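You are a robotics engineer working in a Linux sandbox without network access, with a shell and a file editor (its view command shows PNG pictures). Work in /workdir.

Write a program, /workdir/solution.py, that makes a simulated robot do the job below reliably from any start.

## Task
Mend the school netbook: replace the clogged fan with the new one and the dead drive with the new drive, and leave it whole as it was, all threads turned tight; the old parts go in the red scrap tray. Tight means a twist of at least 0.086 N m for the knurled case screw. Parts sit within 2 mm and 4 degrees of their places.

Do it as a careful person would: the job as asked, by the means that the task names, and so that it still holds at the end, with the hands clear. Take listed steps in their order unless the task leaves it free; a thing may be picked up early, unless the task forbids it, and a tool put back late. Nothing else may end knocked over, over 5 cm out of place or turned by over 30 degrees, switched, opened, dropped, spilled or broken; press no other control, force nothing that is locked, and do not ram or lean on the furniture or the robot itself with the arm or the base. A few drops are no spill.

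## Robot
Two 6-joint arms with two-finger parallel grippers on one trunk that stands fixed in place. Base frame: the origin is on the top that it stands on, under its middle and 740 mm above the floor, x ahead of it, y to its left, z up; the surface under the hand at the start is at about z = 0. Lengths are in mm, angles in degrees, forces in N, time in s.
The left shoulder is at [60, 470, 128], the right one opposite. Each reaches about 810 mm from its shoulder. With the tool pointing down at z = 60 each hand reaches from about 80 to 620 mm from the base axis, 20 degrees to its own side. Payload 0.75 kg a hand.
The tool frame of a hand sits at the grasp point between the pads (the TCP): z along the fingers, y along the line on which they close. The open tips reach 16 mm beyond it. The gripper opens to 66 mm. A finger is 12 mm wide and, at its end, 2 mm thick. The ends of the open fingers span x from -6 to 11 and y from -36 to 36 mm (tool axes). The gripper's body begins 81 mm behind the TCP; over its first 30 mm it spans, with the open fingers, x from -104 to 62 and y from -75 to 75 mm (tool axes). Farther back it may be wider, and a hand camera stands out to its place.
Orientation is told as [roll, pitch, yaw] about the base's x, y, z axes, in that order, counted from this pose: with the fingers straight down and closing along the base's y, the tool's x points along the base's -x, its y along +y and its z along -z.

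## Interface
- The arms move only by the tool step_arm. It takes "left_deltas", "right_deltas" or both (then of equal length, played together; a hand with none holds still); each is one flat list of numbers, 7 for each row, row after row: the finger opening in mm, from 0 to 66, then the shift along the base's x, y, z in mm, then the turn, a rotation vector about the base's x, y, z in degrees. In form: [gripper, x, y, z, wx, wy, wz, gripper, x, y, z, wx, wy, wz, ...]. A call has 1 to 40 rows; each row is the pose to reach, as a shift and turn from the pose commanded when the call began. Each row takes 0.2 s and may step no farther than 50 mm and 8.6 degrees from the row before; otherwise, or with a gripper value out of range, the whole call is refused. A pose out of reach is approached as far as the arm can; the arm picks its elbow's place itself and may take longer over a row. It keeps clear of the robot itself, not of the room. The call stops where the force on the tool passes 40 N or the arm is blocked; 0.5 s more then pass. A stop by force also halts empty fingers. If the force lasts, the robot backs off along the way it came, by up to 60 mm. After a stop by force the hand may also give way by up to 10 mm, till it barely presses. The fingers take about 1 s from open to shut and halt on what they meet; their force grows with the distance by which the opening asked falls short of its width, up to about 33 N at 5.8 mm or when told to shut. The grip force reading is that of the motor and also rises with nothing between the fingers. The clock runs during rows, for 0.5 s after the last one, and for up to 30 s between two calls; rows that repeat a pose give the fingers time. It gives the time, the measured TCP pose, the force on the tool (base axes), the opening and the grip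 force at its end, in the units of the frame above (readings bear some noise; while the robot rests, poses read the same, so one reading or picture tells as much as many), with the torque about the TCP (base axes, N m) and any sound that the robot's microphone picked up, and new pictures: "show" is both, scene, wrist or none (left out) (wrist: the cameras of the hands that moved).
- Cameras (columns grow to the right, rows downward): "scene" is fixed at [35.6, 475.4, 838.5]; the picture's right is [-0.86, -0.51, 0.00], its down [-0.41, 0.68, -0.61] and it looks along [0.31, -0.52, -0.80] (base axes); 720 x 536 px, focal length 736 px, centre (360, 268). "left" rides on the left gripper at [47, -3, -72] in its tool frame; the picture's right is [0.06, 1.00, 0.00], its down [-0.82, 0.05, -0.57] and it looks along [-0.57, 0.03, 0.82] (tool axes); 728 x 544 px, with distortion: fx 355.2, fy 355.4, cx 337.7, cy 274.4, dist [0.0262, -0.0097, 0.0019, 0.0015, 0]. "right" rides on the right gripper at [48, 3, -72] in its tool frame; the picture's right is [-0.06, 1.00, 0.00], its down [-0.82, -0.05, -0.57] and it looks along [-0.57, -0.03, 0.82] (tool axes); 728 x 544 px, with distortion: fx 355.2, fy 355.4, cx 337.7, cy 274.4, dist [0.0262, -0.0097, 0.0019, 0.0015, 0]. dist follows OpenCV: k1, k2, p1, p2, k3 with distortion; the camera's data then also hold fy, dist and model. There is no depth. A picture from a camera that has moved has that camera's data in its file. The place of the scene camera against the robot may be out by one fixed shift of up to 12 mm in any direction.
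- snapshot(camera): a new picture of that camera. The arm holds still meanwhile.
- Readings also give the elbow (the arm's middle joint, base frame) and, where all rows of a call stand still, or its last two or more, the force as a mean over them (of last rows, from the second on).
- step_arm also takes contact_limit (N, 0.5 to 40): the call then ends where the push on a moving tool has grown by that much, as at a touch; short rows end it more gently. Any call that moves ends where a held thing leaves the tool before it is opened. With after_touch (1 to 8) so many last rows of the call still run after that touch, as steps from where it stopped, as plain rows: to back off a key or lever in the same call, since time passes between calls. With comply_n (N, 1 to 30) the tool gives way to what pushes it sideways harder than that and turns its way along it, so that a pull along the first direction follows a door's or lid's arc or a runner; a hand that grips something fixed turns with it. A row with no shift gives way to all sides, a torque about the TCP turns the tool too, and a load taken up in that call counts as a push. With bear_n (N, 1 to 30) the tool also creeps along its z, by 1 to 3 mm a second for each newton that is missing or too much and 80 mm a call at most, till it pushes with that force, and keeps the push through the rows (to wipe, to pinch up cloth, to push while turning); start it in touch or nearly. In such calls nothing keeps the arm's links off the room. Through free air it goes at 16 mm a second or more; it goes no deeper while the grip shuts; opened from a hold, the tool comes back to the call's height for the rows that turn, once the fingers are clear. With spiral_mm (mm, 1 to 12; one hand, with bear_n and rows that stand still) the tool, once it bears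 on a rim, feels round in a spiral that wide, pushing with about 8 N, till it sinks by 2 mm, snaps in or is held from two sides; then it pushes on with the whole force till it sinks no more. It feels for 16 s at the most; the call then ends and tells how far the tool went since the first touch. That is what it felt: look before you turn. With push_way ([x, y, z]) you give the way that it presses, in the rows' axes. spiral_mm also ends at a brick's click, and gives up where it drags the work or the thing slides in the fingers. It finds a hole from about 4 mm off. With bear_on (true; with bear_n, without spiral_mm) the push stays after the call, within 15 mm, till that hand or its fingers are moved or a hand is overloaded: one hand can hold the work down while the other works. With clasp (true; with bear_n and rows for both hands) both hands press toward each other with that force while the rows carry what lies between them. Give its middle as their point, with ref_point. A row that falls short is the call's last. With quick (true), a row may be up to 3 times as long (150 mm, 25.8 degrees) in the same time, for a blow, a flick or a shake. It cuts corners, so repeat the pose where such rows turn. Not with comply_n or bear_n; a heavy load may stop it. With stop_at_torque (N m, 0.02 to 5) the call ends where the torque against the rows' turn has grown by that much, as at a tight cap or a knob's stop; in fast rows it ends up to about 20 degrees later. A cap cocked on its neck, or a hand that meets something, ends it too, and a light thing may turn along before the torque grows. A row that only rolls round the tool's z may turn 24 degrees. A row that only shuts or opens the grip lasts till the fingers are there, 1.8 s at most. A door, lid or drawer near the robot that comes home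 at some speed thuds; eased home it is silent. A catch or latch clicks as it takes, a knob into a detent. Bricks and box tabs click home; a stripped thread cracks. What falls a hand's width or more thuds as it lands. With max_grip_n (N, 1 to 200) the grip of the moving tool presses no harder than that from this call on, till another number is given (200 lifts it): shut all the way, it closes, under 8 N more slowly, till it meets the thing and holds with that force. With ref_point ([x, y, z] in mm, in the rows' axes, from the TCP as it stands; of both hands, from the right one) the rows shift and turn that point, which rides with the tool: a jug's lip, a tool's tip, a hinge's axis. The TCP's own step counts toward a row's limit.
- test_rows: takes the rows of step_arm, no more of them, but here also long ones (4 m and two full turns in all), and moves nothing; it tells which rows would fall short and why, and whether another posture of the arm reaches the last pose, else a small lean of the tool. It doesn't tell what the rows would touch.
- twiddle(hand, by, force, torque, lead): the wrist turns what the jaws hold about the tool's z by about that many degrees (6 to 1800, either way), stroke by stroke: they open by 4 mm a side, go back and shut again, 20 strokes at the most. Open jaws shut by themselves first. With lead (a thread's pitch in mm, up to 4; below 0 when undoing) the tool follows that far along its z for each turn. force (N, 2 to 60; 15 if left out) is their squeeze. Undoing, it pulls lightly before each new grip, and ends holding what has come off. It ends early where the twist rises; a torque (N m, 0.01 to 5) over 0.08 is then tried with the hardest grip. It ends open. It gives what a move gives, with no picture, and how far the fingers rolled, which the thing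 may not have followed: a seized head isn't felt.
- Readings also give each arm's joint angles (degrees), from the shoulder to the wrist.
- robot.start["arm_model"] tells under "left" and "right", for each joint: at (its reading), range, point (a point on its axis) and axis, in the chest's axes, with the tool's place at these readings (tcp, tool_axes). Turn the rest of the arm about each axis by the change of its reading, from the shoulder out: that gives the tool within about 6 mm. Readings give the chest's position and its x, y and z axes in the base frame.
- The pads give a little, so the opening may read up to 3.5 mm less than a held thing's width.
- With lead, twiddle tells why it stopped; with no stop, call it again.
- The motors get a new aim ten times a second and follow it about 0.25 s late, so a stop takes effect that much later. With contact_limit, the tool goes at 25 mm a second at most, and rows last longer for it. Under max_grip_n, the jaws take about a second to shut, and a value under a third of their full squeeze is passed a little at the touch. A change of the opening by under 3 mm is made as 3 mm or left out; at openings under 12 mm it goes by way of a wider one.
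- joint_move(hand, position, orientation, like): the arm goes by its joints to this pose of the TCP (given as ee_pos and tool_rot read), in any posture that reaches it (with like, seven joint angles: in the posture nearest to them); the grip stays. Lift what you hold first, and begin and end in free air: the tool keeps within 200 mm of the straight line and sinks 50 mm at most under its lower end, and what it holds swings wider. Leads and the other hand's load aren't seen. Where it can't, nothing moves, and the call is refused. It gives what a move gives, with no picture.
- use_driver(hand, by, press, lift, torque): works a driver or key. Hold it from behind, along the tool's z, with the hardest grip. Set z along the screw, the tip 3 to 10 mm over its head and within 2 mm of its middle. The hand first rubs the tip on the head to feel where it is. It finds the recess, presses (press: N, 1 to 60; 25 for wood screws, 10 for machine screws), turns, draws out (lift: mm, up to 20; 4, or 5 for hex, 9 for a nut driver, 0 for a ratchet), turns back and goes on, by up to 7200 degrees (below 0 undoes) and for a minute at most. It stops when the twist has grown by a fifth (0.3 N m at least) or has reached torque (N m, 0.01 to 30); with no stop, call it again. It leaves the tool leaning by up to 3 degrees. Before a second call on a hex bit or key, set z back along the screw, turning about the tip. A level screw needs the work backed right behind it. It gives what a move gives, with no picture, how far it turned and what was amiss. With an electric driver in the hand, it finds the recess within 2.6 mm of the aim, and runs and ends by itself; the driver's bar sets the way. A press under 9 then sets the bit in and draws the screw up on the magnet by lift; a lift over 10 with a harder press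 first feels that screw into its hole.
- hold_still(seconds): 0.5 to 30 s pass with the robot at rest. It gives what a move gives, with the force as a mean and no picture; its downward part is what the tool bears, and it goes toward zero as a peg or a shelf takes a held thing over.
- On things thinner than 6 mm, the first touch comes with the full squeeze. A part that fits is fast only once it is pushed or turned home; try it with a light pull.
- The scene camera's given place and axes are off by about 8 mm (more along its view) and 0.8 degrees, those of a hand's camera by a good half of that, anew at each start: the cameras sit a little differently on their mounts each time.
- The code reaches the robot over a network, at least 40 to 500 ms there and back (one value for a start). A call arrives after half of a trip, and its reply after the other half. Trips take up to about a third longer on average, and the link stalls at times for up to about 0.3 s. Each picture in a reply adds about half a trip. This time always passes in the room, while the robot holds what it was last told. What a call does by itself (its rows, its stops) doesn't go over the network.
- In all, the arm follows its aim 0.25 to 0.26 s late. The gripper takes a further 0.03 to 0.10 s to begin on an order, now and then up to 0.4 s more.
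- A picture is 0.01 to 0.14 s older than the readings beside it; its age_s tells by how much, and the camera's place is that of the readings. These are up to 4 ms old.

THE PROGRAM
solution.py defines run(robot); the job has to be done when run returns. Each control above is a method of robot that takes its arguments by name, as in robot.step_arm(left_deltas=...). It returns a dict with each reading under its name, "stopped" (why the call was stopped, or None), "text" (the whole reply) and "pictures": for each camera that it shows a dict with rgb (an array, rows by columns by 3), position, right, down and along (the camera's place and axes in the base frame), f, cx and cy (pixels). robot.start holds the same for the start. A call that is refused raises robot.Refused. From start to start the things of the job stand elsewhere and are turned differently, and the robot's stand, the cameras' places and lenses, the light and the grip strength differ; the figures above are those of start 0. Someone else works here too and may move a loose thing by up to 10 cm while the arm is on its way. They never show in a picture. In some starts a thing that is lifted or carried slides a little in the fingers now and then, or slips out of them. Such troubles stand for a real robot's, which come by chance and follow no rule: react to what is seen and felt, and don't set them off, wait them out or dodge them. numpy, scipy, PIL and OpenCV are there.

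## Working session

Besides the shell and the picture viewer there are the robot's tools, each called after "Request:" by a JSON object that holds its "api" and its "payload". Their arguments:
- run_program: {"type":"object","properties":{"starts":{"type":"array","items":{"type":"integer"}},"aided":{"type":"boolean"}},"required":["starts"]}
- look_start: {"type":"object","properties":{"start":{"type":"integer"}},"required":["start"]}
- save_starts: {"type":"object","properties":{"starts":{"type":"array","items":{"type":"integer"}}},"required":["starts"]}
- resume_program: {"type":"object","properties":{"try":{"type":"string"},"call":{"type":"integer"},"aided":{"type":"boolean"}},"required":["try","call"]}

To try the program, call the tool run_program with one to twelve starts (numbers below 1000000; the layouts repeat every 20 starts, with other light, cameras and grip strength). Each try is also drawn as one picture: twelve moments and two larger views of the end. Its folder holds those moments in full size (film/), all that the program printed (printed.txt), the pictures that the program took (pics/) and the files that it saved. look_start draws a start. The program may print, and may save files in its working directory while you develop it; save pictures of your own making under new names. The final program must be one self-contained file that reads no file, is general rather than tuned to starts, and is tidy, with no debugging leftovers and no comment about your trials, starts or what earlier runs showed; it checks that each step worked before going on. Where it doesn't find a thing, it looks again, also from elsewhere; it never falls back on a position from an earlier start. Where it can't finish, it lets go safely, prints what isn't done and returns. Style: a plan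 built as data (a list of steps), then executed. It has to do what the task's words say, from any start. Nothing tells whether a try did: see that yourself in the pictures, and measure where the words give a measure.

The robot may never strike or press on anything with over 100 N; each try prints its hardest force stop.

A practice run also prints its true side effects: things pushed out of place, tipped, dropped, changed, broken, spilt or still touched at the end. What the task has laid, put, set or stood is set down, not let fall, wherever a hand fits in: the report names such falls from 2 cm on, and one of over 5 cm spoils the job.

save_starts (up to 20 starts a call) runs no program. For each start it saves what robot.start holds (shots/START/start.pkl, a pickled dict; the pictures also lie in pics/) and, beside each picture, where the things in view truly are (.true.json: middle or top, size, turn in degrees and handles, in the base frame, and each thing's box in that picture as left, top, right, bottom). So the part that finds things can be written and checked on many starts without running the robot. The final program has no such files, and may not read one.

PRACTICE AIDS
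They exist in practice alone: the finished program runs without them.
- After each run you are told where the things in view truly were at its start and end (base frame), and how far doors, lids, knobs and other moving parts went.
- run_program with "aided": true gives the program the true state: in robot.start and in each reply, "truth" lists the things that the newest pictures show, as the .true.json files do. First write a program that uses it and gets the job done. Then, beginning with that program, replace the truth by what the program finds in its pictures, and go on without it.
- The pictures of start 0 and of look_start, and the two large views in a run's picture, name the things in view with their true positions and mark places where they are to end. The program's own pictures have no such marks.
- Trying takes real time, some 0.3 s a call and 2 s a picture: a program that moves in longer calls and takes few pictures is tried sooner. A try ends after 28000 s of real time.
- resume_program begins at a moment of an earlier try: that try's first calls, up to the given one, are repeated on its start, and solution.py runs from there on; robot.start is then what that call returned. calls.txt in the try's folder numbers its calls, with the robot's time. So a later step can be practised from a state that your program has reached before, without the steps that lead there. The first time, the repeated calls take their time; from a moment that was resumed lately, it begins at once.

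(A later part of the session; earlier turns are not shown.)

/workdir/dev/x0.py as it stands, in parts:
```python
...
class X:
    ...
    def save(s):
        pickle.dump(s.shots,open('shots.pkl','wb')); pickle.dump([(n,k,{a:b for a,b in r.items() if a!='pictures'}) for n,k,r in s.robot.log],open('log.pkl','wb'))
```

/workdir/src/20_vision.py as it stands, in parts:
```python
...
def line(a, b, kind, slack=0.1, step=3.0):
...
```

```bash
cd /workdir && cat src/30_model.py src/40_arm.py dev/x0.py dev/x1.py
```

```text
# ---------------------------------------------------------------- the gripper as its camera sees it

TIP = 15.2


def finger_edges(width, side):
    """Near edge, tip and far edge of one finger's silhouette, as functions of the tool's z."""
    def near(z):
        return np.array([9.26 + 0.208 * (11 - z), side * (width / 2 + 3.79 + 0.43 * (11 - z)), z])

    def far(z):
        return np.array([-2.8 - 0.362 * (11 - z), side * (width / 2 + 0.31 + 0.1 * (11 - z)), z])

    def tip(x):
        return np.array([x, side * (width / 2 - 0.07), TIP])
    return near, tip, far


def finger_outline(width):
    rows = []
    for side in (-1, 1):
        near, tip, far = finger_edges(width, side)
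        for a, b, step in ((near(-17), near(10), 1.5), (tip(7), tip(0), 0.5), (far(10), far(-40), 2.0)):
            rows.append(line(a, b, DARK, 0.02, step) if side > 0 else line(b, a, DARK, 0.02, step))
    return np.vstack(rows)


def finger_mask(view, tool, width):
    mask = np.zeros_like(view.hidden)
    for side in (-1, 1):
        near, tip, far = finger_edges(width, side)
        out = np.array([0, side * 90.0, 0])
        corners = np.array([near(-31) + out, near(-31), near(TIP), tip(8.4), tip(-1.3), far(-75), far(-75) + out])
        rim = np.vstack([np.linspace(a, b, 12) for a, b in zip(corners, np.roll(corners, -1, 0))])
        polygon = np.rint(view.project(moved(tool, rim))).astype(np.int32)
        cv2.fillPoly(mask, [polygon], 1)
        cv2.polylines(mask, [polygon], True, 1, 5)
    return mask


def behind(eye, points, frame, bounds):
    """Which points a box, given by its bounds in a frame, hides from the eye."""
    eye, points = moved(inv(frame), eye), moved(inv(frame), points)
    way = points - eye
    way = np.where(np.abs(way) < 1e-6, 1e-6, way)
    hits = (np.reshape(bounds, (3, 2)).T[:, None] - eye) / way
    enter, leave = hits.min(0).max(1), hits.max(0).min(1)
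    return (enter < leave) & (leave > 0) & (enter < 1 - 2.5 / np.linalg.norm(way, axis=1))


# ---------------------------------------------------------------- the arms

JOINTS = [0, 1, 3, 4, 5, 6]
STICTION = np.array([0.3, 0.68, 0.6, 0.22, 0.12, 0.48])
OPEN = 66.0


class Trouble(Exception):
    """A step did not work out."""


def difference(a, b):
    """Shift and turn that take pose b to pose a."""
    return np.r_[a[:3, 3] - b[:3, 3], turn_vector(a[:3, :3] @ b[:3, :3].T)]


def shifted(a, x=0.0, y=0.0, z=0.0):
    return pose((x, y, z)) @ a


class Arm:
    """The joint chain as it is told, and its true form as the hand's pictures reveal it.

    The true form has a small twist at the base and at each link, and one more at the tool that
    holds only near the last picture. A Kalman filter keeps these twists.
    """

    def __init__(self, model, chest):
        frames = [chest @ pose(model["point"][0])]
        for j in JOINTS:
            z = np.array(model["axis"][j]) / np.linalg.norm(model["axis"][j])
            x = np.cross(z, np.eye(3)[np.argmin(np.abs(z))])
            x /= np.linalg.norm(x)
            frames.append(chest @ pose(model["point"][j], np.c_[x, np.cross(z, x), z]))
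        tool = chest @ pose(model["tcp"], Rotation.from_matrix(np.array(model["tool_axes"]).T).as_matrix())
        self.links = [frames[0]] + [inv(a) @ b for a, b in zip(frames, frames[1:] + [tool])]
        self.zero = np.array(model["at"])[JOINTS]
        self.limits = np.array(model["range"])[JOINTS]
        self.base = np.eye(4)
        self.twists = np.zeros((8, 6))
        sigma = np.tile([0.35, 0.35, 0.35, 0.07, 0.07, 0.07], (8, 1))
        sigma[0] = [12, 12, 3, 0.5, 0.5, 1.5]
        sigma[1:7, 5] = [0.4, 0.4, 0.4, 3, 3, 3]
        self.local = sigma[7] ** 2
        self.cov = np.diag(sigma.ravel() ** 2)
        self.bends = [np.eye(4)] * 8

    def chain(self, angles, true):
        """The frames of the base, the six joints and the tool."""
        frames, at = [], self.base if true else np.eye(4)
        for k, link in enumerate(self.links):
            at = at @ link
            if 1 <= k <= 6:
                angle = np.radians(angles[k - 1] - self.zero[k - 1])
                c, s = np.cos(angle), np.sin(angle)
                at = at @ np.array([[c, -s, 0, 0], [s, c, 0, 0], [0, 0, 1, 0], [0, 0, 0, 1]])
            if true:
                at = at @ self.bends[k]
            frames.append(at)
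        return frames

    def tool(self, angles, true=True):
        return self.chain(angles, true)[-1]

    def solve(self, goal, angles, true=True):
        """Joint angles near the given ones for this pose, or None."""
        angles = np.array(angles, float)
        for _ in range(40):
            frames = np.array(self.chain(angles, true))
            error = difference(goal, frames[-1])
            if np.abs(error).max() < 0.005:
                return angles
            axes, levers = frames[1:7, :3, 2], frames[-1, :3, 3] - frames[1:7, :3, 3]
            jacobian = np.vstack([np.cross(axes, levers).T * np.pi / 180, axes.T])
            step = np.linalg.lstsq(jacobian, error, rcond=1e-4)[0]
            angles += step * min(1, 20 / np.abs(step).max())
        return None

    def ease(self, goal):
        """Degrees by which this pose keeps off the joints' limits and a stretched elbow."""
        shoulder = self.base @ self.links[0]
        start = self.tool(self.zero)
        way = [p[:2, 3] - shoulder[:2, 3] for p in (start, goal)]
        swing = wrap(np.degrees(np.arctan2(way[1][1], way[1][0]) - np.arctan2(way[0][1], way[0][0])))
        guess = self.zero.copy()
        guess[0] += swing * np.sign(self.chain(self.zero, True)[1][2, 2])
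        guess[2] = 90
        roll = wrap(heading(goal) - heading(start)) - swing
        guess[5] += roll * np.sign(self.chain(self.zero, True)[6][2, 2])
        angles = self.solve(goal, guess)
        if angles is None:
            return -90.0
        return min((angles - self.limits[:, 0]).min(), (self.limits[:, 1] - angles).min(), (angles[2] - 30) / 2)

    def sensitivity(self, angles):
        frames = self.chain(angles, True)
        return np.hstack([adjoint(inv(frames[-1]) @ frame) for frame in frames])

    def doubt(self, angles):
        """Covariance of the tool's pose, in the tool's frame."""
        jacobian = self.sensitivity(angles)
        return jacobian @ self.cov @ jacobian.T

    def learn(self, angles, seen, information):
        """Takes in a sighting of the tool's pose, whose information matrix is in the tool's frame."""
        before = self.twists.ravel().copy()
        for _ in range(3):
            jacobian = self.sensitivity(angles)
            miss = to_twist(inv(self.tool(angles)) @ seen) + jacobian @ (self.twists.ravel() - before)
            gain = self.cov @ jacobian.T @ np.linalg.solve(
                np.eye(6) + information @ jacobian @ self.cov @ jacobian.T, information)
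            self.twists = (before + gain @ miss).reshape(8, 6)
            self.bends = [from_twist(twist) for twist in self.twists]
        self.cov = self.cov - gain @ jacobian @ self.cov
        self.cov = (self.cov + self.cov.T) / 2

    def fade(self, keep):
        self.twists[7] *= keep
        self.bends[7] = from_twist(self.twists[7])
        self.cov[42:] *= keep
        self.cov[:, 42:] *= keep
        self.cov[42:, 42:] += np.diag(self.local) * (1 - keep ** 2)


class Hand:
    """Moves one hand through true poses in the netbook's frame, making up for the joints' stiction."""

    def __init__(self, robot, name):
        self.robot, self.name = robot, name
        self.side = 1 if name == "left" else -1
        start = robot.start
        self.arm = Arm(start["arm_model"][name], pose(start["chest position"], np.array(start["chest axes"]).T))
        self.angles = self.arm.zero
        self.lead = np.zeros(6)
        self.grip = OPEN
        self.held = None
        self.read(start)
        self.mount = inv(self.arm.tool(self.angles, False)) @ View(start["pictures"][name]).told

    @property
    def at(self):
        return self.arm.tool(self.angles)

    def read(self, reply):
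        name = self.name
        self.reply = reply
        told = pose(reply[name + "_ee_pos"],
                    Rotation.from_euler("xyz", reply[name + "_tool_rot"], degrees=True).as_matrix() @ DOWN)
        coarse = np.array(reply[name + "_joint angles"])[JOINTS]
        fine = self.arm.solve(told, coarse, False)
        angles = coarse if fine is None else fine
        self.arm.fade(0.85 * np.exp(-np.abs(angles - self.angles).max() / 10))
        self.angles = angles
        self.width = reply[name + "_width"]
        self.force = np.array(reply[name + "_ft_force"])

    def call(self, control, **arguments):
        try:
            self.read(getattr(self.robot, control)(**arguments))
        except self.robot.Refused as refusal:
            raise Trouble(f"the {self.name} hand's {control} was refused: {refusal}") from refusal
        return self.reply

    def play(self, stations, leads, **options):
        """One call through these joint angles, each commanded ahead by its lead."""
        begin = self.angles + self.lead
        origin = self.arm.tool(begin, False)
        rows = [[self.grip, *difference(self.arm.tool(angles + lead, False), origin)]
                for angles, lead in zip(stations, leads)]
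        before = self.angles
        reply = self.call("step_arm", **{self.name + "_deltas": np.ravel(rows).round(3).tolist()}, **options)
        if reply["stopped"] or "bear_n" in options:
            self.lead = np.zeros(6)
        else:
            lag = stations[-1] + leads[-1] - self.angles
            went = (np.abs(self.angles - before) > 0.3) & (np.abs(leads[-1]) > 0.8 * STICTION)
            self.lead = np.where(went, (np.clip(lag, -2 * STICTION, 2 * STICTION) + leads[-1]) / 2, lag)
        return reply

    def move(self, *goals, pace=30.0, rest=1, **options):
        """Straight lines through these poses; pace is in mm a row. Tells why it was stopped, if it was."""
        stations, leads, at, angles, lead = [], [], self.at, self.angles, self.lead
        for goal in goals:
            way = difference(goal, at)
            count = int(np.ceil(max(np.linalg.norm(way[:3]) / pace, np.linalg.norm(way[3:]) / 6, 0.01)))
            for share in np.arange(1, count + 1) / count:
                station = self.arm.solve(pose(at[:3, 3] + share * way[:3], turn(share * way[3:]) @ at[:3, :3]), angles)
                if station is None:
                    raise Trouble(f"the {self.name} hand can't reach {goal[:3, 3].round()}")
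                step = station - angles
                lead = lead + (np.sign(step) * STICTION - lead) * np.clip(np.abs(step) / 0.12, 0, 1) ** 2
                angles = station
                stations.append(station)
                leads.append(lead)
            at = goal
        stations, leads = stations + stations[-1:] * rest, leads + leads[-1:] * rest
        while len(stations) > 40:
            if self.play(stations[:30], leads[:30])["stopped"]:
                return self.reply["stopped"]
            stations, leads = stations[30:], leads[30:]
        return self.play(stations, leads, **options)["stopped"]

    def fingers(self, opening, rows=4, **options):
        self.grip = float(opening)
        self.call("step_arm", **{self.name + "_deltas": [self.grip, 0, 0, 0, 0, 0, 0] * rows}, **options)

    def miss(self, goal, point=(0, 0, TIP)):
        """How far a point of the tool, and its axes, are from where they would be at the goal."""
        at = self.at
        return moved(goal, point) - moved(at, point), np.linalg.norm(difference(goal, at)[3:])

    def settle(self, goal, within=0.6, angle=0.5, tries=6):
        """Corrects until the readings put the fingertips at the goal."""
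        for _ in range(tries):
            shift, twist = self.miss(goal)
            if np.linalg.norm(shift * [1, 1, 0.6]) < within and twist < angle:
                return True
            if self.move(goal, pace=10):
                return False
        return False


import pickle, time
np.set_printoptions(precision=2,suppress=True,linewidth=170)
class Rec:
    def __init__(s,r): s.r=r; s.start=r.start; s.Refused=r.Refused; s.log=[('start',{},r.start)]
    def __getattr__(s,n):
        def f(**kw):
            rep=getattr(s.r,n)(**kw); s.log.append((n,kw,rep)); return rep
        return f
I4=np.eye(4)
BOARD=np.vstack([box(-154.5,144.2,-379.2,379.2,12,BLUE,.6,12),box(-147,137,-372,372,12,STRIPE,.1,10,10),
   *[ring(-90,y,22.1,r,k,.1,16) for y in(190.1,245.1) for r,k in((8.73,LIGHT),(3.72,DARK))],line((-109,42,21.7),(-109,-42,21.7),LIGHT,.3,5)])
COVER=np.vstack([box(-88.05,41.25,-118.05,118.05,50,GROOVE,.2,4,3,'nrl'),*[line((-62.5,24+4*k,50),(-43.5,24+4*k,50),GROOVE,.15,6) for k in range(13)]])
RIM=box(-88.3,41.5,-118.3,118.3,50,ANY,.6,4,3,'nrl')
BATT=box(42.9,82.15,-84.67,84.67,62.57,DARK,.2,4)
def oriented(p,yaw=0,lean=0):
    return pose(p,turn((lean,0,0))@turn((0,0,yaw))@DOWN)
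def tipat(p,yaw=0,lean=0,x=3.5):
    return oriented(p,yaw,lean)@pose((-x,0,-TIP))
class X:
    def __init__(s,robot):
        s.robot=Rec(robot); s.H={n:Hand(s.robot,n) for n in('left','right')}; s.shots=[]
        N=[t for t in robot.start['truth'] if t['name']=='school netbook'][0]['centre']; s.N=np.array([N[0],N[1],0])
        s.model=[BOARD,COVER,BATT]; s.occ=[[-97,97,-130,130,12,49.5],[35,89,-94,94,32,61.5]]; s.extra=[]
        for n,h in s.H.items():
            h.arm.base=inv(flat(*N[:2])); v=View(robot.start['pictures'][n])
            F=Fit(v,finger_outline(h.width),inv(h.mount),spread(4,.5,h.mount)); h.mount=inv(F.at); print('fingers',F.share)
            s.see(h,robot.start['pictures'][n])
    def see(s,h,pic,tag=''):
        v=View(pic); v.hidden=finger_mask(v,inv(h.mount),h.width)
        cam=h.at@h.mount; o=np.vstack(s.model); m=np.zeros(len(o),bool)
        for b in s.occ: m|=behind(cam[:3,3],o[:,:3],I4,b)
        if h.held is not None: m|=behind(cam[:3,3],o[:,:3],h.at@h.held[0],h.held[1])
        o=o[~m]; before=h.at
        F=Fit(v,o,inv(cam),carried(h.arm.doubt(h.angles)*2+spread(.3,.1),h.at))
        seen=inv(F.at)@inv(h.mount); A=adjoint(seen)
        if F.share>.5 and len(F.agreeing)>20: h.arm.learn(h.angles,seen,A.T@F.information@A)
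        print(f'  see#{len(s.shots)} {tag} {h.name} share {F.share:.2f}/{F.shown} corr',difference(h.at,before),'tip',moved(h.at,[3.5,0,TIP]))
        s.shots.append(dict(pic={k:x for k,x in pic.items()},cam=h.at@h.mount,h=h.name,tag=tag,tool=h.at,mount=h.mount,width=h.width,share=F.share))
    def look(s,h,tag=''):
        s.see(h,s.robot.snapshot(camera=h.name)['pictures'][h.name],tag)
    def info(s,h,tag='',things=()):
        r=h.reply; tr=[(t['name'][:9],(np.array(t['centre'])-s.N).tolist(),t['yaw'],t['tilt']) for t in r.get('truth',[]) if any(k in t['name'] for k in things)]
        print(f'[{len(s.robot.log)-1}] {tag} t={r["t"]} tip',moved(h.at,[3.5,0,TIP]),'F',h.force,'T',r[h.name+'_torque'],'w',h.width,r[h.name+'_gripper_force'],'stop',r['stopped'],{k:v for k,v in r.items() if not any(k.startswith(p) for p in('left','right','chest','truth','pictures','text','stopped')) and k!='t'} or '',*tr)
    def goto(s,h,goal,within=.6,look=True,tag=''):
        h.move(goal,rest=2); e=[h.miss(goal)]
        if look: s.look(h,tag)
        for k in range(8):
            e.append(h.miss(goal))
            if np.linalg.norm(e[-1][0])<within and e[-1][1]<.5: break
            h.move(goal,pace=10)
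        print('  goto errs',' '.join(f'{np.linalg.norm(a):.1f}/{b:.1f}' for a,b in e))
    def save(s):
        pickle.dump(s.shots,open('shots.pkl','wb')); pickle.dump([(n,k,{a:b for a,b in r.items() if a!='pictures'}) for n,k,r in s.robot.log],open('log.pkl','wb'))
def run(robot):
    x=X(robot); L,R=x.H['left'],x.H['right']
    try:
        L.move(oriented((-60,300,200)))
        x.goto(R,oriented((-40,-110,180),0)); x.goto(R,oriented((20,-100,150),-60,10))
        g=tipat((62,0,53.5),-90,12)
        x.goto(R,shifted(g,z=40)); x.goto(R,shifted(g,z=13),.4)
        R.move(g,pace=3); x.info(R,'down'); R.settle(g); x.look(R,'at battery')
        R.fingers(0); x.info(R,'shut',['battery'])
        R.held=(inv(R.at),[30,95,-100,100,30,64]); x.model=[BOARD,COVER]; x.occ=x.occ[:1]
        g=R.at
        for z in(2,4,7,10,14,18,24,32):
            R.move(shifted(g,z=z),pace=2); x.info(R,f'lift {z}',['battery'])
        x.look(R,'lifted')
        R.move(shifted(g,z=42)); 
        p=shifted(g,-152,-255,-20)
        x.goto(R,shifted(p,z=60)); x.goto(R,shifted(p,z=8))
        for z in(4,1,-1,-3,-5):
            R.move(shifted(p,z=z),pace=2); x.info(R,f'down {z}',['battery'])
        R.fingers(66); R.held=None; x.info(R,'open',['battery']); R.move(shifted(p,z=40)); x.look(R,'parked')
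        x.goto(R,oriented((-90,-250,110),0)); x.goto(R,oriented((-40,-150,120),-40))
        x.goto(R,oriented((50,-70,130),0,10),2); x.goto(R,oriented((60,-40,125),-90,15),2);x.goto(R,oriented((60,-60,115),90,5),2)
        R.move(oriented((-68,-103,130),0))
        g=tipat((-68,-103,52.5),0,0,0); R.fingers(36)
        x.goto(R,shifted(g,z=14),.4); x.goto(R,g,.4)
        for k in range(6):
            R.call('twiddle',hand='right',by=-360,lead=-0.7); x.info(R,'twiddle',['screw']); print(R.reply['text'].split('chest axes')[-1][-400:] if k==0 else '')
            x.look(R,'tw')
            if R.width<19: break
        R.lead=np.zeros(6)
        R.move(shifted(R.at,z=20),pace=3); x.info(R,'up',['screw']); x.look(R,'screw up'); x.robot.snapshot(camera='scene')
    finally:
        x.save()
```

```bash
cd /workdir && cat dev/x2.py dev/lib.py dev/ba.py dev/k5.py dev/mont.py dev/m3.py; ls v runs/004_start3 runs/005_start3
```

```text
def run(robot):
    x=X(robot); L,R=x.H['left'],x.H['right']; out=[]
    try:
        L.move(oriented((-68,200,130),0)); R.move(oriented((40,-60,130),-90,12))
        c={h.name:h.angles+h.lead for h in(L,R)}
        def step(d,rows=1,tag=''):
            kw={}
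            for h in(L,R):
                a=c[h.name]; b=a+d; c[h.name]=b
                kw[h.name+'_deltas']=[66,*difference(h.arm.tool(b,False),h.arm.tool(a,False)).round(4).tolist()]*rows
            r=x.robot.step_arm(**kw); L.read(r);R.read(r)
            out.append((tag,rows,np.array(d),{h.name:(c[h.name].copy(),h.angles.copy(),h.force,r[h.name+'_torque']) for h in(L,R)}))
        E=np.eye(6)
        for j in range(6):
            for n,s in((10,1),(16,-1),(16,1)):
                for k in range(n): step(E[j]*s*.2,1,f's{j}')
            step(-2*E[j],1,'back')
        for k in range(4): step(np.zeros(6),10,'hold')
        rng=np.random.default_rng(1); tot=np.zeros(6)
        for k in range(200):
            d=rng.normal(0,1,6)*rng.choice([.15,.4,1.0],6)*(rng.random(6)<.8)-.15*tot*(np.abs(tot)>1.5); tot+=d
            step(d,int(rng.choice([1,2,4])),'rand')
    finally:
        pickle.dump(out,open('id.pkl','wb'))
import glob, json, pickle, sys, os
from PIL import Image
def _load(names):
    for f in sorted(glob.glob('/workdir/src/*.py')):
        if any(os.path.basename(f).startswith(n) for n in names): exec(compile(open(f).read(),f,'exec'),globals())
_load(os.environ.get('PARTS','10,20,30').split(','))
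def loadpic(path):
    d=json.load(open(path[:-4]+'.json')); d['rgb']=np.array(Image.open(path).convert('RGB')); return d
def overlay(view,items,scale=2):
    im=cv2.resize(view.rgb,None,fx=scale,fy=scale,interpolation=cv2.INTER_CUBIC).copy()
    for outline,at,good in items:
        loc=moved(at,outline[:,:3]); px=(view.project(loc)+0.5)*scale-0.5
        g=np.zeros(len(outline),bool)
        if good is not None: g[good]=True
        for p,ok,z in zip(px,g,loc[:,2]):
            if z>10: cv2.circle(im,(int(round(p[0]*16)),int(round(p[1]*16))),20,(0,255,0) if ok else (255,0,255),-1,cv2.LINE_AA,4)
    return im
def grid(ims,out,cols=2):
    h=max(i.shape[0] for i in ims);w=max(i.shape[1] for i in ims)
    W=np.zeros((h*((len(ims)+cols-1)//cols),w*cols,3),np.uint8)
    for k,im in enumerate(ims): W[(k//cols)*h:(k//cols)*h+im.shape[0],(k%cols)*w:(k%cols)*w+im.shape[1]]=im
    Image.fromarray(W).save(out)
def darkmask(view):
    g=cv2.GaussianBlur(view.rgb.max(-1),(0,0),1.5); m=(g<62).astype(np.uint8)
    m=cv2.morphologyEx(m,cv2.MORPH_OPEN,np.ones((5,5),np.uint8))
    n,lab=cv2.connectedComponents(m); keep=set(lab[-2,:])|set(lab[280:,1])|set(lab[280:,-2]); keep.discard(0)
    return cv2.dilate(np.isin(lab,list(keep)).astype(np.uint8),np.ones((7,7),np.uint8))
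def ortho(view,cam,x0,x1,y0,y1,z,res=0.25,step=10):
    xs=np.arange(x1,x0,-res); ys=np.arange(y1,y0,-res)
    sm=view.smooth; view.smooth=view.rgb.astype(np.float32)
    im,ok=view.plan(cam,xs,ys,z); view.smooth=sm
    return np.clip(im,0,255).astype(np.uint8),ok
def ticks(im,x0,x1,y0,y1,res,step=10):
    im=np.ascontiguousarray(im)
    for x in np.arange(np.ceil(x0/step)*step,x1,step):
        r=int(round((x1-x)/res)); cv2.putText(im,f'{x:.0f}',(8,r+4),0,0.38,(255,255,0),1)
        for y in np.arange(np.ceil(y0/step)*step,y1,step):
            c=int(round((y1-y)/res)); cv2.drawMarker(im,(c,r),(255,0,255),cv2.MARKER_CROSS,5)
    for y in np.arange(np.ceil(y0/step)*step,y1,step):
        c=int(round((y1-y)/res)); cv2.putText(im,f'{y:.0f}',(c-12,12),0,0.38,(255,255,0),1)
    return im
np.set_printoptions(precision=2,suppress=True,linewidth=170)
from lib import *
def reading(r,h): return pose(r[h+'_ee_pos'],Rotation.from_euler('xyz',r[h+'_tool_rot'],degrees=True).as_matrix()@DOWN)
NOM=pickle.load(open('/workdir/dev/fing.pkl','rb'))[0]
def adjust(shots,model,P,prior,iters=4,verbose=True):
    """shots: dicts with view, at, occ(fn), state; model(P,shot)->outline. Joint refinement of P and poses."""
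    names=list(prior); P0=dict(P)
    for it in range(iters):
        H=np.diag([1/prior[n]**2 for n in names]); g=np.array([(P0[n]-P[n])/prior[n]**2 for n in names]); allr=[]
        for s in shots:
            o=model(P,s); keep=~s['occ'](inv(s['at'])[:3,3],o[:,:3]); o=o[keep]
            F=Fit(s['view'],o,s['at'],spread(3,1,inv(s['at'])),coarse=False); s['at']=F.at; s['fit']=F; s['o']=o
            idx,off,J,dev,_=matches(s['view'],o,F.at,4 if it<2 else 3)
            if len(idx)<30: continue
            D=[]
            for n in names:
                Q=dict(P);Q[n]+=1e-3; o2=model(Q,s)[keep]
                D.append(((o2[idx,:3]-o[idx,:3])/1e-3*J[:,:3]).sum(1))
            D=np.array(D).T; w=1/(1+(off/dev/(4 if it<2 else 2))**2)**2/dev**2/5
            A=J.T@(w[:,None]*J)+1e-4*np.eye(6); B=J.T@(w[:,None]*D); Ai=np.linalg.inv(A)
            H+=D.T@(w[:,None]*D)-B.T@Ai@B; g+=D.T@(w*off)-B.T@Ai@(J.T@(w*off)); allr.append(off)
        d=np.linalg.solve(H,g)
        for n,x in zip(names,d): P[n]+=x
        if verbose: print(it,'med',np.median(np.abs(np.concatenate(allr))).round(3),'step',np.abs(d).max().round(2))
    sd=np.sqrt(np.diag(np.linalg.inv(H)))
    print(' '.join(f'{n}={P[n]:.2f}({x:.2f})' for n,x in zip(names,sd)))
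    return P
def seg(a,b,kind,slack,n): 
    return line(a,b,kind,slack,np.linalg.norm(np.subtract(b,a))/(n+.5))
def rect(x0,x1,y0,y1,z,kind,slack,nx,ny,corner=1,sides='nrfl'):
    ends = {"n": ((x0, y1 - corner), (x0, y0 + corner),ny), "r": ((x0 + corner, y0), (x1 - corner, y0),nx),
            "f": ((x1, y0 + corner), (x1, y1 - corner),ny), "l": ((x1 - corner, y1), (x0 + corner, y1),nx)}
    return np.vstack([seg((*ends[s][0], z), (*ends[s][1], z), kind, slack, ends[s][2]) for s in sides])
from lib import *
im=np.full((4*230,6*260,3),255,np.uint8)
r=0
for run in sorted(glob.glob('runs/005_*')):
    D=pickle.load(open(run+'/id.pkl','rb'))
    for h in('left','right'):
        for j in range(6):
            S=[d for d in D if d[0]==f's{j}']; c=np.array([d[3][h][0] for d in S]); q=np.array([d[3][h][1] for d in S])
            X=(c[:,j]-c[:,j].min())*70+15+260*j; Y=215-(q[:,j]-q[:,j].min())*70+230*r
            P=np.int32(np.c_[X,Y]); cv2.polylines(im,[P],False,(200,0,0),1,cv2.LINE_AA)
            for p in P: cv2.circle(im,tuple(p),2,(0,0,200),-1)
            cv2.putText(im,f'{run[-6:]} {h} j{j+1}',(260*j+5,230*r+15),0,.45,(0,0,0))
            if r==0: print(j,'others std',q.std(0))
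        r+=1
Image.fromarray(im).save('v/a.png')
import sys
from PIL import Image, ImageDraw
def mont(files,out,cols=2,scale=1.0,rot=False,crop=None):
    ims=[]
    for f in files:
        im=Image.open(f).convert('RGB')
        if crop: im=im.crop(crop)
        if rot: im=im.rotate(180)
        im=im.resize((int(im.width*scale),int(im.height*scale)),Image.LANCZOS)
        ImageDraw.Draw(im).text((4,4),f.split('/')[-1],fill=(255,255,0))
        ims.append(im)
    w=max(i.width for i in ims);h=max(i.height for i in ims)
    W=Image.new('RGB',(w*cols,h*((len(ims)+cols-1)//cols)))
    for k,im in enumerate(ims): W.paste(im,((k%cols)*w,(k//cols)*h))
    W.save(out)
if __name__=='__main__':
    import argparse
    a=argparse.ArgumentParser();a.add_argument('files',nargs='+');a.add_argument('-o',default='v/a.png');a.add_argument('-c',type=int,default=2);a.add_argument('-s',type=float,default=1);a.add_argument('-r',action='store_true');a.add_argument('--crop')
    n=a.parse_args();mont(n.files,n.o,n.c,n.s,n.r,tuple(map(int,n.crop.split(','))) if n.crop else None)
from ba import *
P=dict(bx0=-155,bx1=145,by=380,bz=12,sx0=-146,sx1=136,sy=371,gx0=-87.7,gx1=40.5,gy=117.9,gz=51,vy=23.5,vp=4,vx0=-65.5,vx1=-40.5,lx0=44,lx1=84,ly=85,lz=62,hx=-90,hy0=190,hy1=245,hz=22,hr=9,hr2=4,sr=8,sz=61,sx=-68,ssy=103,
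 fx=65,fy=-204,fr=16,fr2=7,fz=30,fx0=25,fy0=-226,fy1=-182,dx0=27,dy0=-338,dy1=-266,dz=28,bx_0=76,bx_1=89,by_0=-332,by_1=-272,tx=55,ty=80,tz=34,ftx=76,fty=112,ftr=6,ftz=53,kx0=7,kx1=14.5,cx=-110,cy=45,cz=22)
def model(P,s=None):
    p=type('p',(),P)
    return np.vstack([rect(p.bx0,p.bx1,-p.by,p.by,p.bz,BLUE,.5,30,76),rect(p.sx0,p.sx1,-p.sy,p.sy,p.bz,STRIPE,.1,30,76,10),
     rect(p.gx0,p.gx1,-p.gy,p.gy,p.gz,GROOVE,.2,30,56,3,'nrl'),seg((p.gx1,-115,p.gz),(p.gx1,-98,p.gz),GROOVE,.2,5),seg((p.gx1,98,p.gz),(p.gx1,115,p.gz),GROOVE,.2,5),
     *[seg((p.vx0+3,p.vy+p.vp*k,p.gz),(p.vx1-3,p.vy+p.vp*k,p.gz),GROOVE,.1,3) for k in range(13)],
     rect(p.lx0,p.lx1,-p.ly,p.ly,p.lz,DARK,.1,12,44),
     *[ring(p.hx,y,p.hz,r,k,.1,16) for y in(p.hy0,p.hy1) for r,k in((p.hr,LIGHT),(p.hr2,DARK))],
     ring(p.sx,p.ssy,p.sz,p.sr,LIGHT,.2),ring(p.sx,-p.ssy,p.sz,p.sr,LIGHT,.2),
     ring(p.fx,p.fy,p.fz,p.fr,DARK,.1),ring(p.fx,p.fy,p.fz,p.fr2,LIGHT,.3),rect(p.fx-p.fx0,p.fx+p.fx0,p.fy0,p.fy1,p.fz,LIGHT,.1,10,10,4),
     rect(65-p.dx0,65+p.dx0,p.dy0,p.dy1,p.dz,LIGHT,.3,10,14,3),rect(p.bx_0,p.bx_1,p.by_0,p.by_1,p.dz,BLUE,.1,4,14),
     rect(45-p.tx,45+p.tx,260-p.ty,260+p.ty,p.tz,RED,1,10,14,10),
     seg((p.cx,p.cy-3,p.cz),(p.cx,3-p.cy,p.cz),LIGHT,.2,16),
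     rect(-100,100,-133,133,45,LIGHT,4,12,16,15)])
I=np.eye(4)
def occ(eye,pts):
    m=np.zeros(len(pts),bool)
    for b in([-97,97,-130,130,12,50],[35,89,-94,94,32,61.5],[-31,-15,-55,55,50,61],[-77,-59,94,112,51,60],[-77,-59,-112,-94,51,60],[40,90,-226,-174,20,29.5],[38,92,-338,-266,20,27.5]): m|=behind(eye,pts,I,b)
    return m|(behind(eye,pts,I,[-10,100,180,340,12,34])&(pts[:,2]<30))
if __name__=='__main__':
    shots=[];mounts={}
    for st in (1,3,8):
        L=pickle.load(open(f'runs/003_start{st}/log.pkl','rb')); N=[t for t in L[0][2]['truth'] if t['name']=='school netbook'][0]['centre']; W=flat(*N[:2])
        for i,(nm,kw,r) in enumerate(L):
            if nm!='snapshot': last=r; continue
            h=kw['camera']; v=View(r['pictures'][h]); w=last[h+'_width']
            if (st,h) not in mounts:
                F=Fit(v,finger_outline(w),inv(NOM[h]),spread(4,.5,NOM[h])); mounts[st,h]=inv(F.at); print(st,h,F.share,to_twist(inv(NOM[h])@inv(F.at)),np.sqrt(np.diag(F.cov)))
            v.hidden=finger_mask(v,inv(mounts[st,h]),w)
            g=inv(reading(last,h)@mounts[st,h])@W; o=model(P); o=o[~occ(inv(g)[:3,3],o[:,:3])]
            F=Fit(v,o,g,spread(8,3,inv(g)))
            shots.append(dict(st=st,h=h,i=i,view=v,at=F.at,occ=occ,read={k:x for k,x in last.items() if k not in('truth','pictures')},W=W,share=F.share))
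    print(np.array([s['share'] for s in shots]))
    good=[s for s in shots if s['share']>.55]
    prior={n:1.5 for n in P}; prior.update(bz=.01,bx0=.4,bx1=.4,by=.4,sx=.02,ssy=.02,sz=.3,fx=.02,vp=.05,fz=.2,dz=.2,lz=.3)
    adjust(good,model,P,prior,5)
    pickle.dump((P,mounts,[{k:x for k,x in s.items() if k in('st','h','i','at','read','W')}|{'cov':s['fit'].cov,'share':s['fit'].share} for s in good]),open('dev/m3.pkl','wb'))
    print(np.array([s['fit'].share for s in good]))
    grid([overlay(s['view'],[(s['o'],s['at'],s['fit'].agreeing)],1)//(1+s['view'].hidden[...,None]) for s in (good[3],good[20],good[47],good[100])],'v/a.png')
runs/004_start3:
calls.txt
film
film.png
log.pkl
pics
printed.txt
shots.pkl
solution.py

runs/005_start3:
calls.txt
film
film.png
id.pkl
pics
printed.txt
solution.py

v:
a.png
b.png
scenes0.png
scenes1.png
```

View /workdir/start0/pics/000_scene.png

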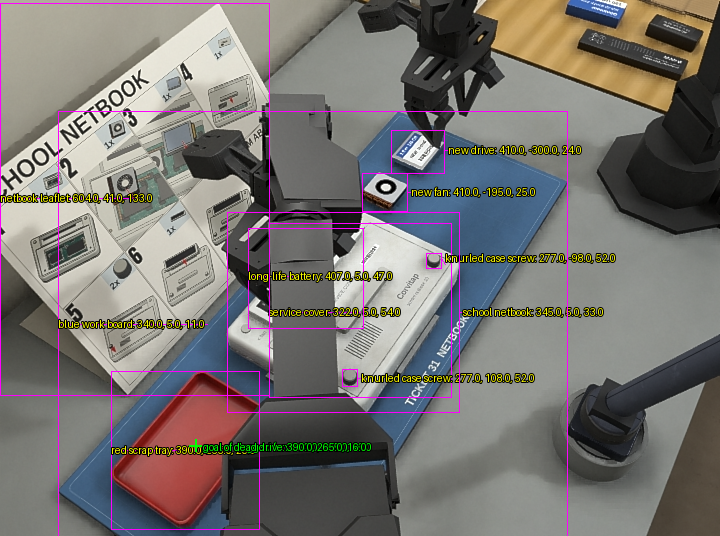

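```bash
cd /workdir && cat > dev/k6.py <<'E'
from lib import *
W,Hh=260,230
im=np.full((4*Hh,6*W,3),255,np.uint8)
r=0
for run in sorted(glob.glob('runs/005_*')):
    D=pickle.load(open(run+'/id.pkl','rb'))
    for h in('left','right'):
        idx=[i for i,d in enumerate(D) if d[0]=='rand']
        c=np.array([d[3][h][0] for d in D]); q=np.array([d[3][h][1] for d in D]); rows=np.array([d[1] for d in D])
        for j in range(6):
            i=np.array(idx)
            pull=c[i,j]-q[i-1,j]; went=q[i,j]-q[i-1,j]
            off=np.median(c[i,j]-q[i,j]); pull=pull-off
            x0,y0=W*j+W//2,Hh*r+Hh//2; s=55
            cv2.line(im,(x0-125,y0),(x0+125,y0),(200,200,200));cv2.line(im,(x0,y0-110),(x0,y0+110),(200,200,200));cv2.line(im,(x0-110,y0+110),(x0+110,y0-110),(200,200,200))
            for k in(-2,-1,1,2): cv2.line(im,(x0+s*k,y0-4),(x0+s*k,y0+4),(0,0,0))
            for a,b,n in zip(pull,went,rows[i]):
                if abs(a)<2.3 and abs(b)<2: cv2.circle(im,(int(x0+a*s),int(y0-b*s)),1,{1:(255,0,0),2:(0,160,0),4:(0,0,255)}[n],-1)
            cv2.putText(im,f'{run[-6:]} {h} j{j+1} off{off:.2f}',(W*j+5,Hh*r+15),0,.45,(0,0,0))
        r+=1
        hold=[i for i,d in enumerate(D) if d[0]=='hold']; print(np.array([q[i]-q[hold[0]-1] for i in hold]))
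Image.fromarray(im).save('v/a.png')
E
python3 dev/k6.py
```

```text
[[ 0.    0.    0.    0.    0.    0.  ]
 [-0.01 -0.01  0.02  0.   -0.   -0.01]
 [-0.01 -0.01  0.03  0.01 -0.02 -0.11]
 [-0.02 -0.02  0.05  0.01 -0.02 -0.12]]
[[-0.02  0.   -0.    0.    0.   -0.02]
 [-0.03  0.01 -0.04  0.    0.03 -0.02]
 [-0.   -0.02  0.01 -0.08 -0.05  0.02]
 [-0.   -0.02  0.01 -0.08 -0.05  0.02]]
[[ 0.   -0.03  0.03  0.   -0.    0.  ]
 [-0.01 -0.03  0.05 -0.   -0.02 -0.11]
 [ 0.   -0.04  0.07 -0.   -0.02 -0.1 ]
 [-0.01 -0.05  0.1  -0.   -0.04 -0.11]]
[[-0.04 -0.03  0.09  0.09  0.01 -0.07]
 [-0.02 -0.02  0.08  0.05  0.24 -0.13]
 [-0.02  0.01  0.01  0.05  0.28 -0.12]
 [-0.02  0.01 -0.    0.05  0.29 -0.12]]
```

View /workdir/v/a.png

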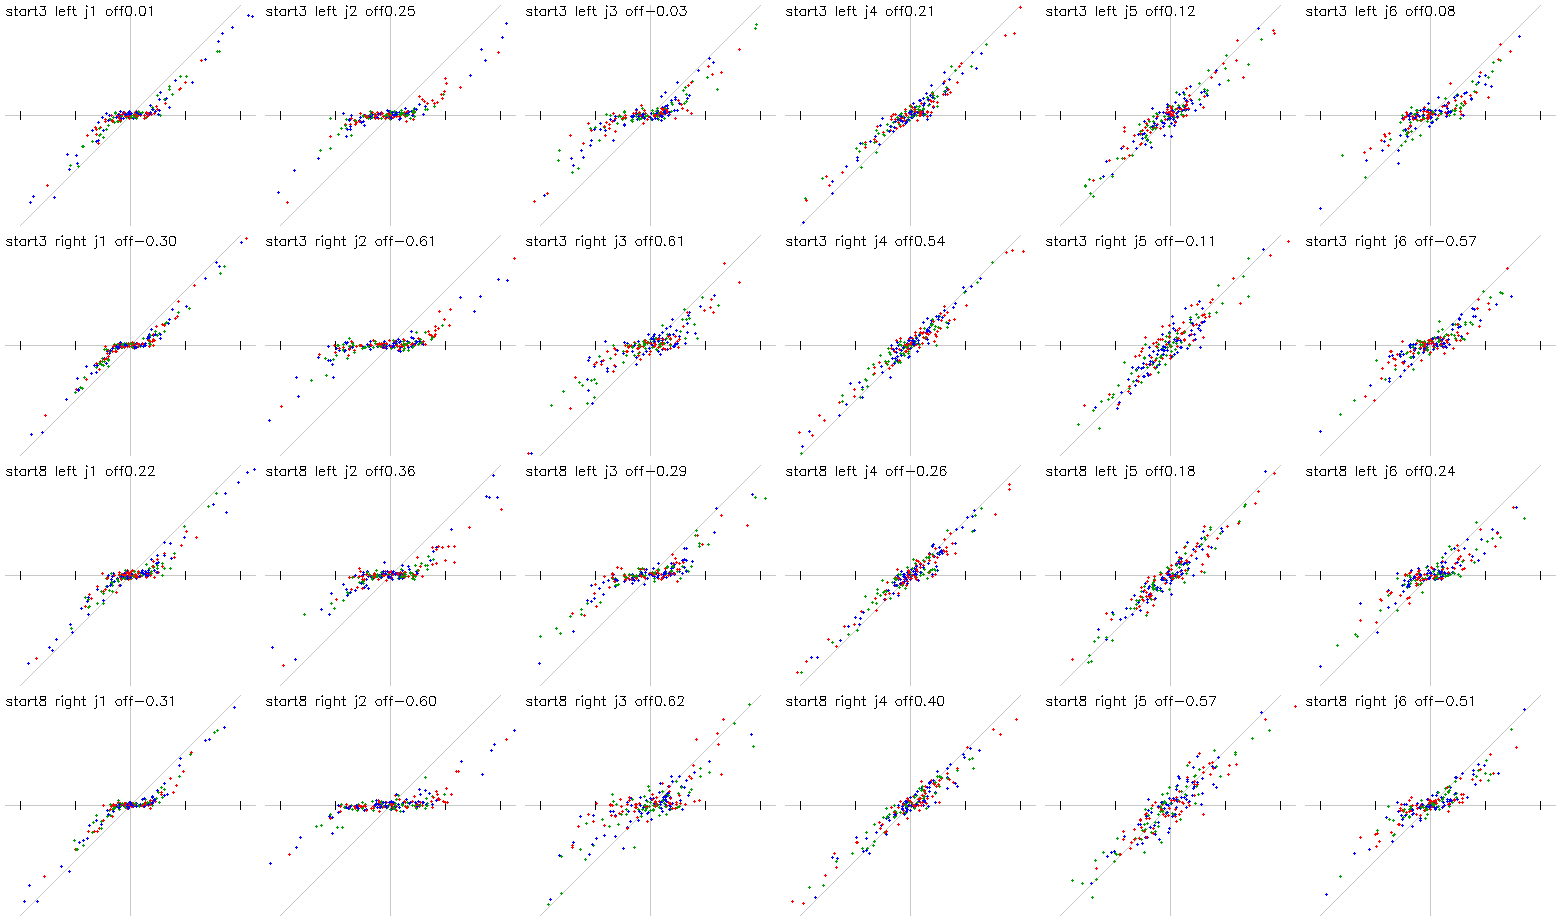

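```bash
cd /workdir && cat > dev/k7.py <<'E'
from lib import *
from scipy.optimize import least_squares
for run in sorted(glob.glob('runs/005_*')):
    D=pickle.load(open(run+'/id.pkl','rb'))
    for h in('left','right'):
        i=np.array([i for i,d in enumerate(D) if d[0]=='rand'])
        c=np.array([d[3][h][0] for d in D]); q=np.array([d[3][h][1] for d in D])
        print(run,h,'q',q[i].mean(0))
        R=[]
        for j in range(6):
            dc=c[i]-c[i-1]; cc=c[i]-c[i].mean(0); t=(i-i.mean())/100
            def res(p,mode):
                pull=c[i,j]-q[i-1,j]-p[0]
                if mode>=1: pull=pull+p[3]*t
                if mode==2: pull=pull+cc@p[4:10]
                if mode==3: pull=pull+dc@p[4:10]
                return (q[i,j]-q[i-1,j])-(np.sign(pull)*np.maximum(np.abs(pull)-p[1],0)*(1-p[2])+p[2]*pull)
            out=[]
            for mode in range(4):
                s=least_squares(res,np.r_[np.median(c[i,j]-q[i,j]),.2,.1,np.zeros(7)],args=(mode,)); out.append(s)
            print(' j',j+1,'rms',np.array([o.fun.std() for o in out]).round(3).tolist(),'w,leak,drift',out[1].x[1:4],'cc',out[2].x[4:],'dc',out[3].x[4:])
            R.append(out[1].fun)
        R=np.array(R); print(np.corrcoef(R)); print('lag1',[np.corrcoef(r[1:],r[:-1])[0,1].round(2) for r in R])
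E
python3 dev/k7.py
```

```text
runs/005_start3 left q [ 56.74   5.39 102.28   0.44  69.95  57.46]
 j 1 rms [0.082, 0.082, 0.072, 0.072] w,leak,drift [ 0.33  0.09 -0.02] cc [-0.01 -0.    0.02  0.02 -0.01  0.04] dc [ 0.02 -0.08  0.05  0.03  0.01  0.  ]
 j 2 rms [0.083, 0.083, 0.07, 0.077] w,leak,drift [0.73 0.16 0.04] cc [-0.01 -0.05 -0.04  0.03 -0.05  0.04] dc [-0.01 -0.   -0.07  0.03 -0.13  0.02]
 j 3 rms [0.126, 0.124, 0.115, 0.122] w,leak,drift [ 0.56  0.17 -0.07] cc [ 0.01  0.07  0.02 -0.01 -0.01 -0.02] dc [-0.06 -0.01  0.01  0.01 -0.01 -0.02]
 j 4 rms [0.114, 0.113, 0.108, 0.111] w,leak,drift [ 0.33  0.45 -0.03] cc [-0.02  0.   -0.03 -0.02  0.01 -0.02] dc [-0.03 -0.01 -0.02 -0.03  0.01  0.02]
 j 5 rms [0.156, 0.15, 0.145, 0.143] w,leak,drift [0.53 0.66 0.1 ] cc [ 0.   -0.03 -0.01  0.02  0.02 -0.02] dc [ 0.01 -0.05  0.01  0.01  0.12  0.03]
 j 6 rms [0.145, 0.145, 0.131, 0.138] w,leak,drift [0.52 0.35 0.03] cc [-0.02 -0.03  0.04  0.01 -0.05  0.04] dc [ 0.07 -0.04  0.05  0.04 -0.04 -0.02]
[[ 1.   -0.09 -0.03 -0.43 -0.06  0.44]
 [-0.09  1.   -0.33 -0.02  0.21  0.06]
 [-0.03 -0.33  1.    0.01 -0.54 -0.06]
 [-0.43 -0.02  0.01  1.    0.01 -0.43]
 [-0.06  0.21 -0.54  0.01  1.   -0.14]
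 [ 0.44  0.06 -0.06 -0.43 -0.14  1.  ]]
lag1 [np.float64(0.1), np.float64(0.04), np.float64(0.15), np.float64(0.01), np.float64(0.09), np.float64(0.01)]
runs/005_start3 right q [ 43.69  24.63  76.68  10.46  75.43 137.3 ]
 j 1 rms [0.073, 0.073, 0.07, 0.067] w,leak,drift [0.24 0.03 0.01] cc [ 0.02 -0.    0.01  0.01 -0.01  0.03] dc [ 0.07  0.02 -0.    0.02  0.    0.01]
 j 2 rms [0.092, 0.087, 0.076, 0.081] w,leak,drift [0.86 0.08 0.19] cc [-0.   -0.04 -0.05  0.01 -0.03  0.04] dc [-0.01 -0.02 -0.1  -0.02 -0.08 -0.01]
 j 3 rms [0.158, 0.157, 0.139, 0.151] w,leak,drift [ 0.53  0.25 -0.04] cc [-0.01  0.06  0.05 -0.06  0.   -0.02] dc [ 0.01  0.03  0.05 -0.02  0.07  0.  ]
 j 4 rms [0.121, 0.121, 0.117, 0.119] w,leak,drift [ 0.5   0.69 -0.01] cc [ 0.01  0.01  0.01 -0.02  0.01 -0.03] dc [ 0.02 -0.01 -0.02 -0.05  0.01 -0.01]
 j 5 rms [0.196, 0.193, 0.186, 0.187] w,leak,drift [ 0.17  0.46 -0.07] cc [ 0.01 -0.04 -0.01  0.01  0.    0.01] dc [-0.02 -0.03 -0.04  0.03 -0.08 -0.02]
 j 6 rms [0.131, 0.131, 0.128, 0.128] w,leak,drift [0.61 0.45 0.03] cc [-0.01 -0.03 -0.    0.01 -0.04  0.  ] dc [ 0.02 -0.05  0.02  0.04  0.02 -0.05]
[[ 1.   -0.08  0.02 -0.33 -0.04  0.37]
 [-0.08  1.   -0.51  0.03  0.43 -0.  ]
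 [ 0.02 -0.51  1.    0.11 -0.55 -0.07]
 [-0.33  0.03  0.11  1.    0.03 -0.36]
 [-0.04  0.43 -0.55  0.03  1.    0.05]
 [ 0.37 -0.   -0.07 -0.36  0.05  1.  ]]
lag1 [np.float64(0.16), np.float64(0.04), np.float64(0.17), np.float64(-0.14), np.float64(-0.07), np.float64(0.04)]
runs/005_start8 left q [ 48.55  -1.38 110.41   3.06  72.27  49.78]
 j 1 rms [0.099, 0.096, 0.093, 0.093] w,leak,drift [0.37 0.23 0.06] cc [ 0.01 -0.   -0.01  0.02  0.    0.01] dc [ 0.03 -0.03 -0.01  0.04  0.    0.01]
 j 2 rms [0.105, 0.099, 0.091, 0.096] w,leak,drift [ 0.53  0.09 -0.12] cc [-0.04 -0.03 -0.03 -0.   -0.01 -0.07] dc [-0.03 -0.01  0.01  0.04 -0.05 -0.05]
 j 3 rms [0.114, 0.113, 0.111, 0.11] w,leak,drift [0.6  0.14 0.05] cc [-0.    0.03 -0.01 -0.   -0.   -0.01] dc [ 0.03  0.02 -0.05 -0.02  0.02 -0.03]
 j 4 rms [0.123, 0.123, 0.119, 0.12] w,leak,drift [0.47 0.64 0.  ] cc [ 0.01 -0.    0.   -0.01 -0.   -0.03] dc [ 0.   -0.05 -0.01 -0.04 -0.01  0.  ]
 j 5 rms [0.157, 0.155, 0.146, 0.15] w,leak,drift [ 0.81  0.82 -0.04] cc [-0.01 -0.03  0.03 -0.    0.01  0.01] dc [ 0.01 -0.02  0.04  0.05  0.09 -0.01]
 j 6 rms [0.146, 0.145, 0.143, 0.138] w,leak,drift [0.6  0.38 0.05] cc [-0.    0.   -0.01  0.02  0.02  0.03] dc [ 0.07  0.03  0.01  0.06  0.02 -0.11]
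[[ 1.   -0.01  0.01 -0.51  0.    0.51]
 [-0.01  1.   -0.44  0.02  0.21 -0.02]
 [ 0.01 -0.44  1.    0.02 -0.49 -0.01]
 [-0.51  0.02  0.02  1.   -0.14 -0.41]
 [ 0.    0.21 -0.49 -0.14  1.    0.07]
 [ 0.51 -0.02 -0.01 -0.41  0.07  1.  ]]
lag1 [np.float64(0.17), np.float64(0.07), np.float64(-0.1), np.float64(-0.04), np.float64(0.19), np.float64(0.0)]
runs/005_start8 right q [ 49.3   29.99  67.77   9.51  73.89 140.91]
 j 1 rms [0.078, 0.077, 0.073, 0.067] w,leak,drift [ 0.28  0.05 -0.02] cc [0.02 0.01 0.02 0.01 0.   0.02] dc [ 0.08 -0.02  0.    0.05  0.    0.01]
 j 2 rms [0.092, 0.087, 0.081, 0.08] w,leak,drift [0.99 0.1  0.17] cc [-0.04 -0.03 -0.04 -0.05 -0.04 -0.03] dc [-0.05 -0.07 -0.04 -0.07 -0.09  0.07]
 j 3 rms [0.217, 0.214, 0.182, 0.185] w,leak,drift [ 0.6   0.3  -0.12] cc [-0.03  0.08  0.06 -0.01 -0.07 -0.05] dc [-0.11  0.15  0.26  0.02  0.14 -0.09]
 j 4 rms [0.127, 0.127, 0.123, 0.126] w,leak,drift [ 1.15  0.76 -0.01] cc [ 0.    0.02 -0.   -0.04  0.02 -0.02] dc [ 0.01 -0.01 -0.03 -0.09  0.01  0.01]
 j 5 rms [0.217, 0.214, 0.207, 0.207] w,leak,drift [0.95 0.82 0.07] cc [ 0.   -0.02 -0.03 -0.01  0.02  0.02] dc [ 0.07 -0.07 -0.05 -0.03 -0.03  0.02]
 j 6 rms [0.134, 0.134, 0.126, 0.121] w,leak,drift [ 0.57  0.37 -0.02] cc [-0.03 -0.01 -0.01  0.05  0.01  0.02] dc [ 0.08 -0.06  0.    0.08 -0.04 -0.05]
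[[ 1.   -0.02 -0.07 -0.37  0.07  0.48]
 [-0.02  1.   -0.43 -0.06  0.36 -0.02]
 [-0.07 -0.43  1.    0.06 -0.66 -0.06]
 [-0.37 -0.06  0.06  1.   -0.05 -0.38]
 [ 0.07  0.36 -0.66 -0.05  1.    0.02]
 [ 0.48 -0.02 -0.06 -0.38  0.02  1.  ]]
lag1 [np.float64(0.01), np.float64(-0.06), np.float64(0.26), np.float64(0.02), np.float64(0.02), np.float64(-0.01)]
```

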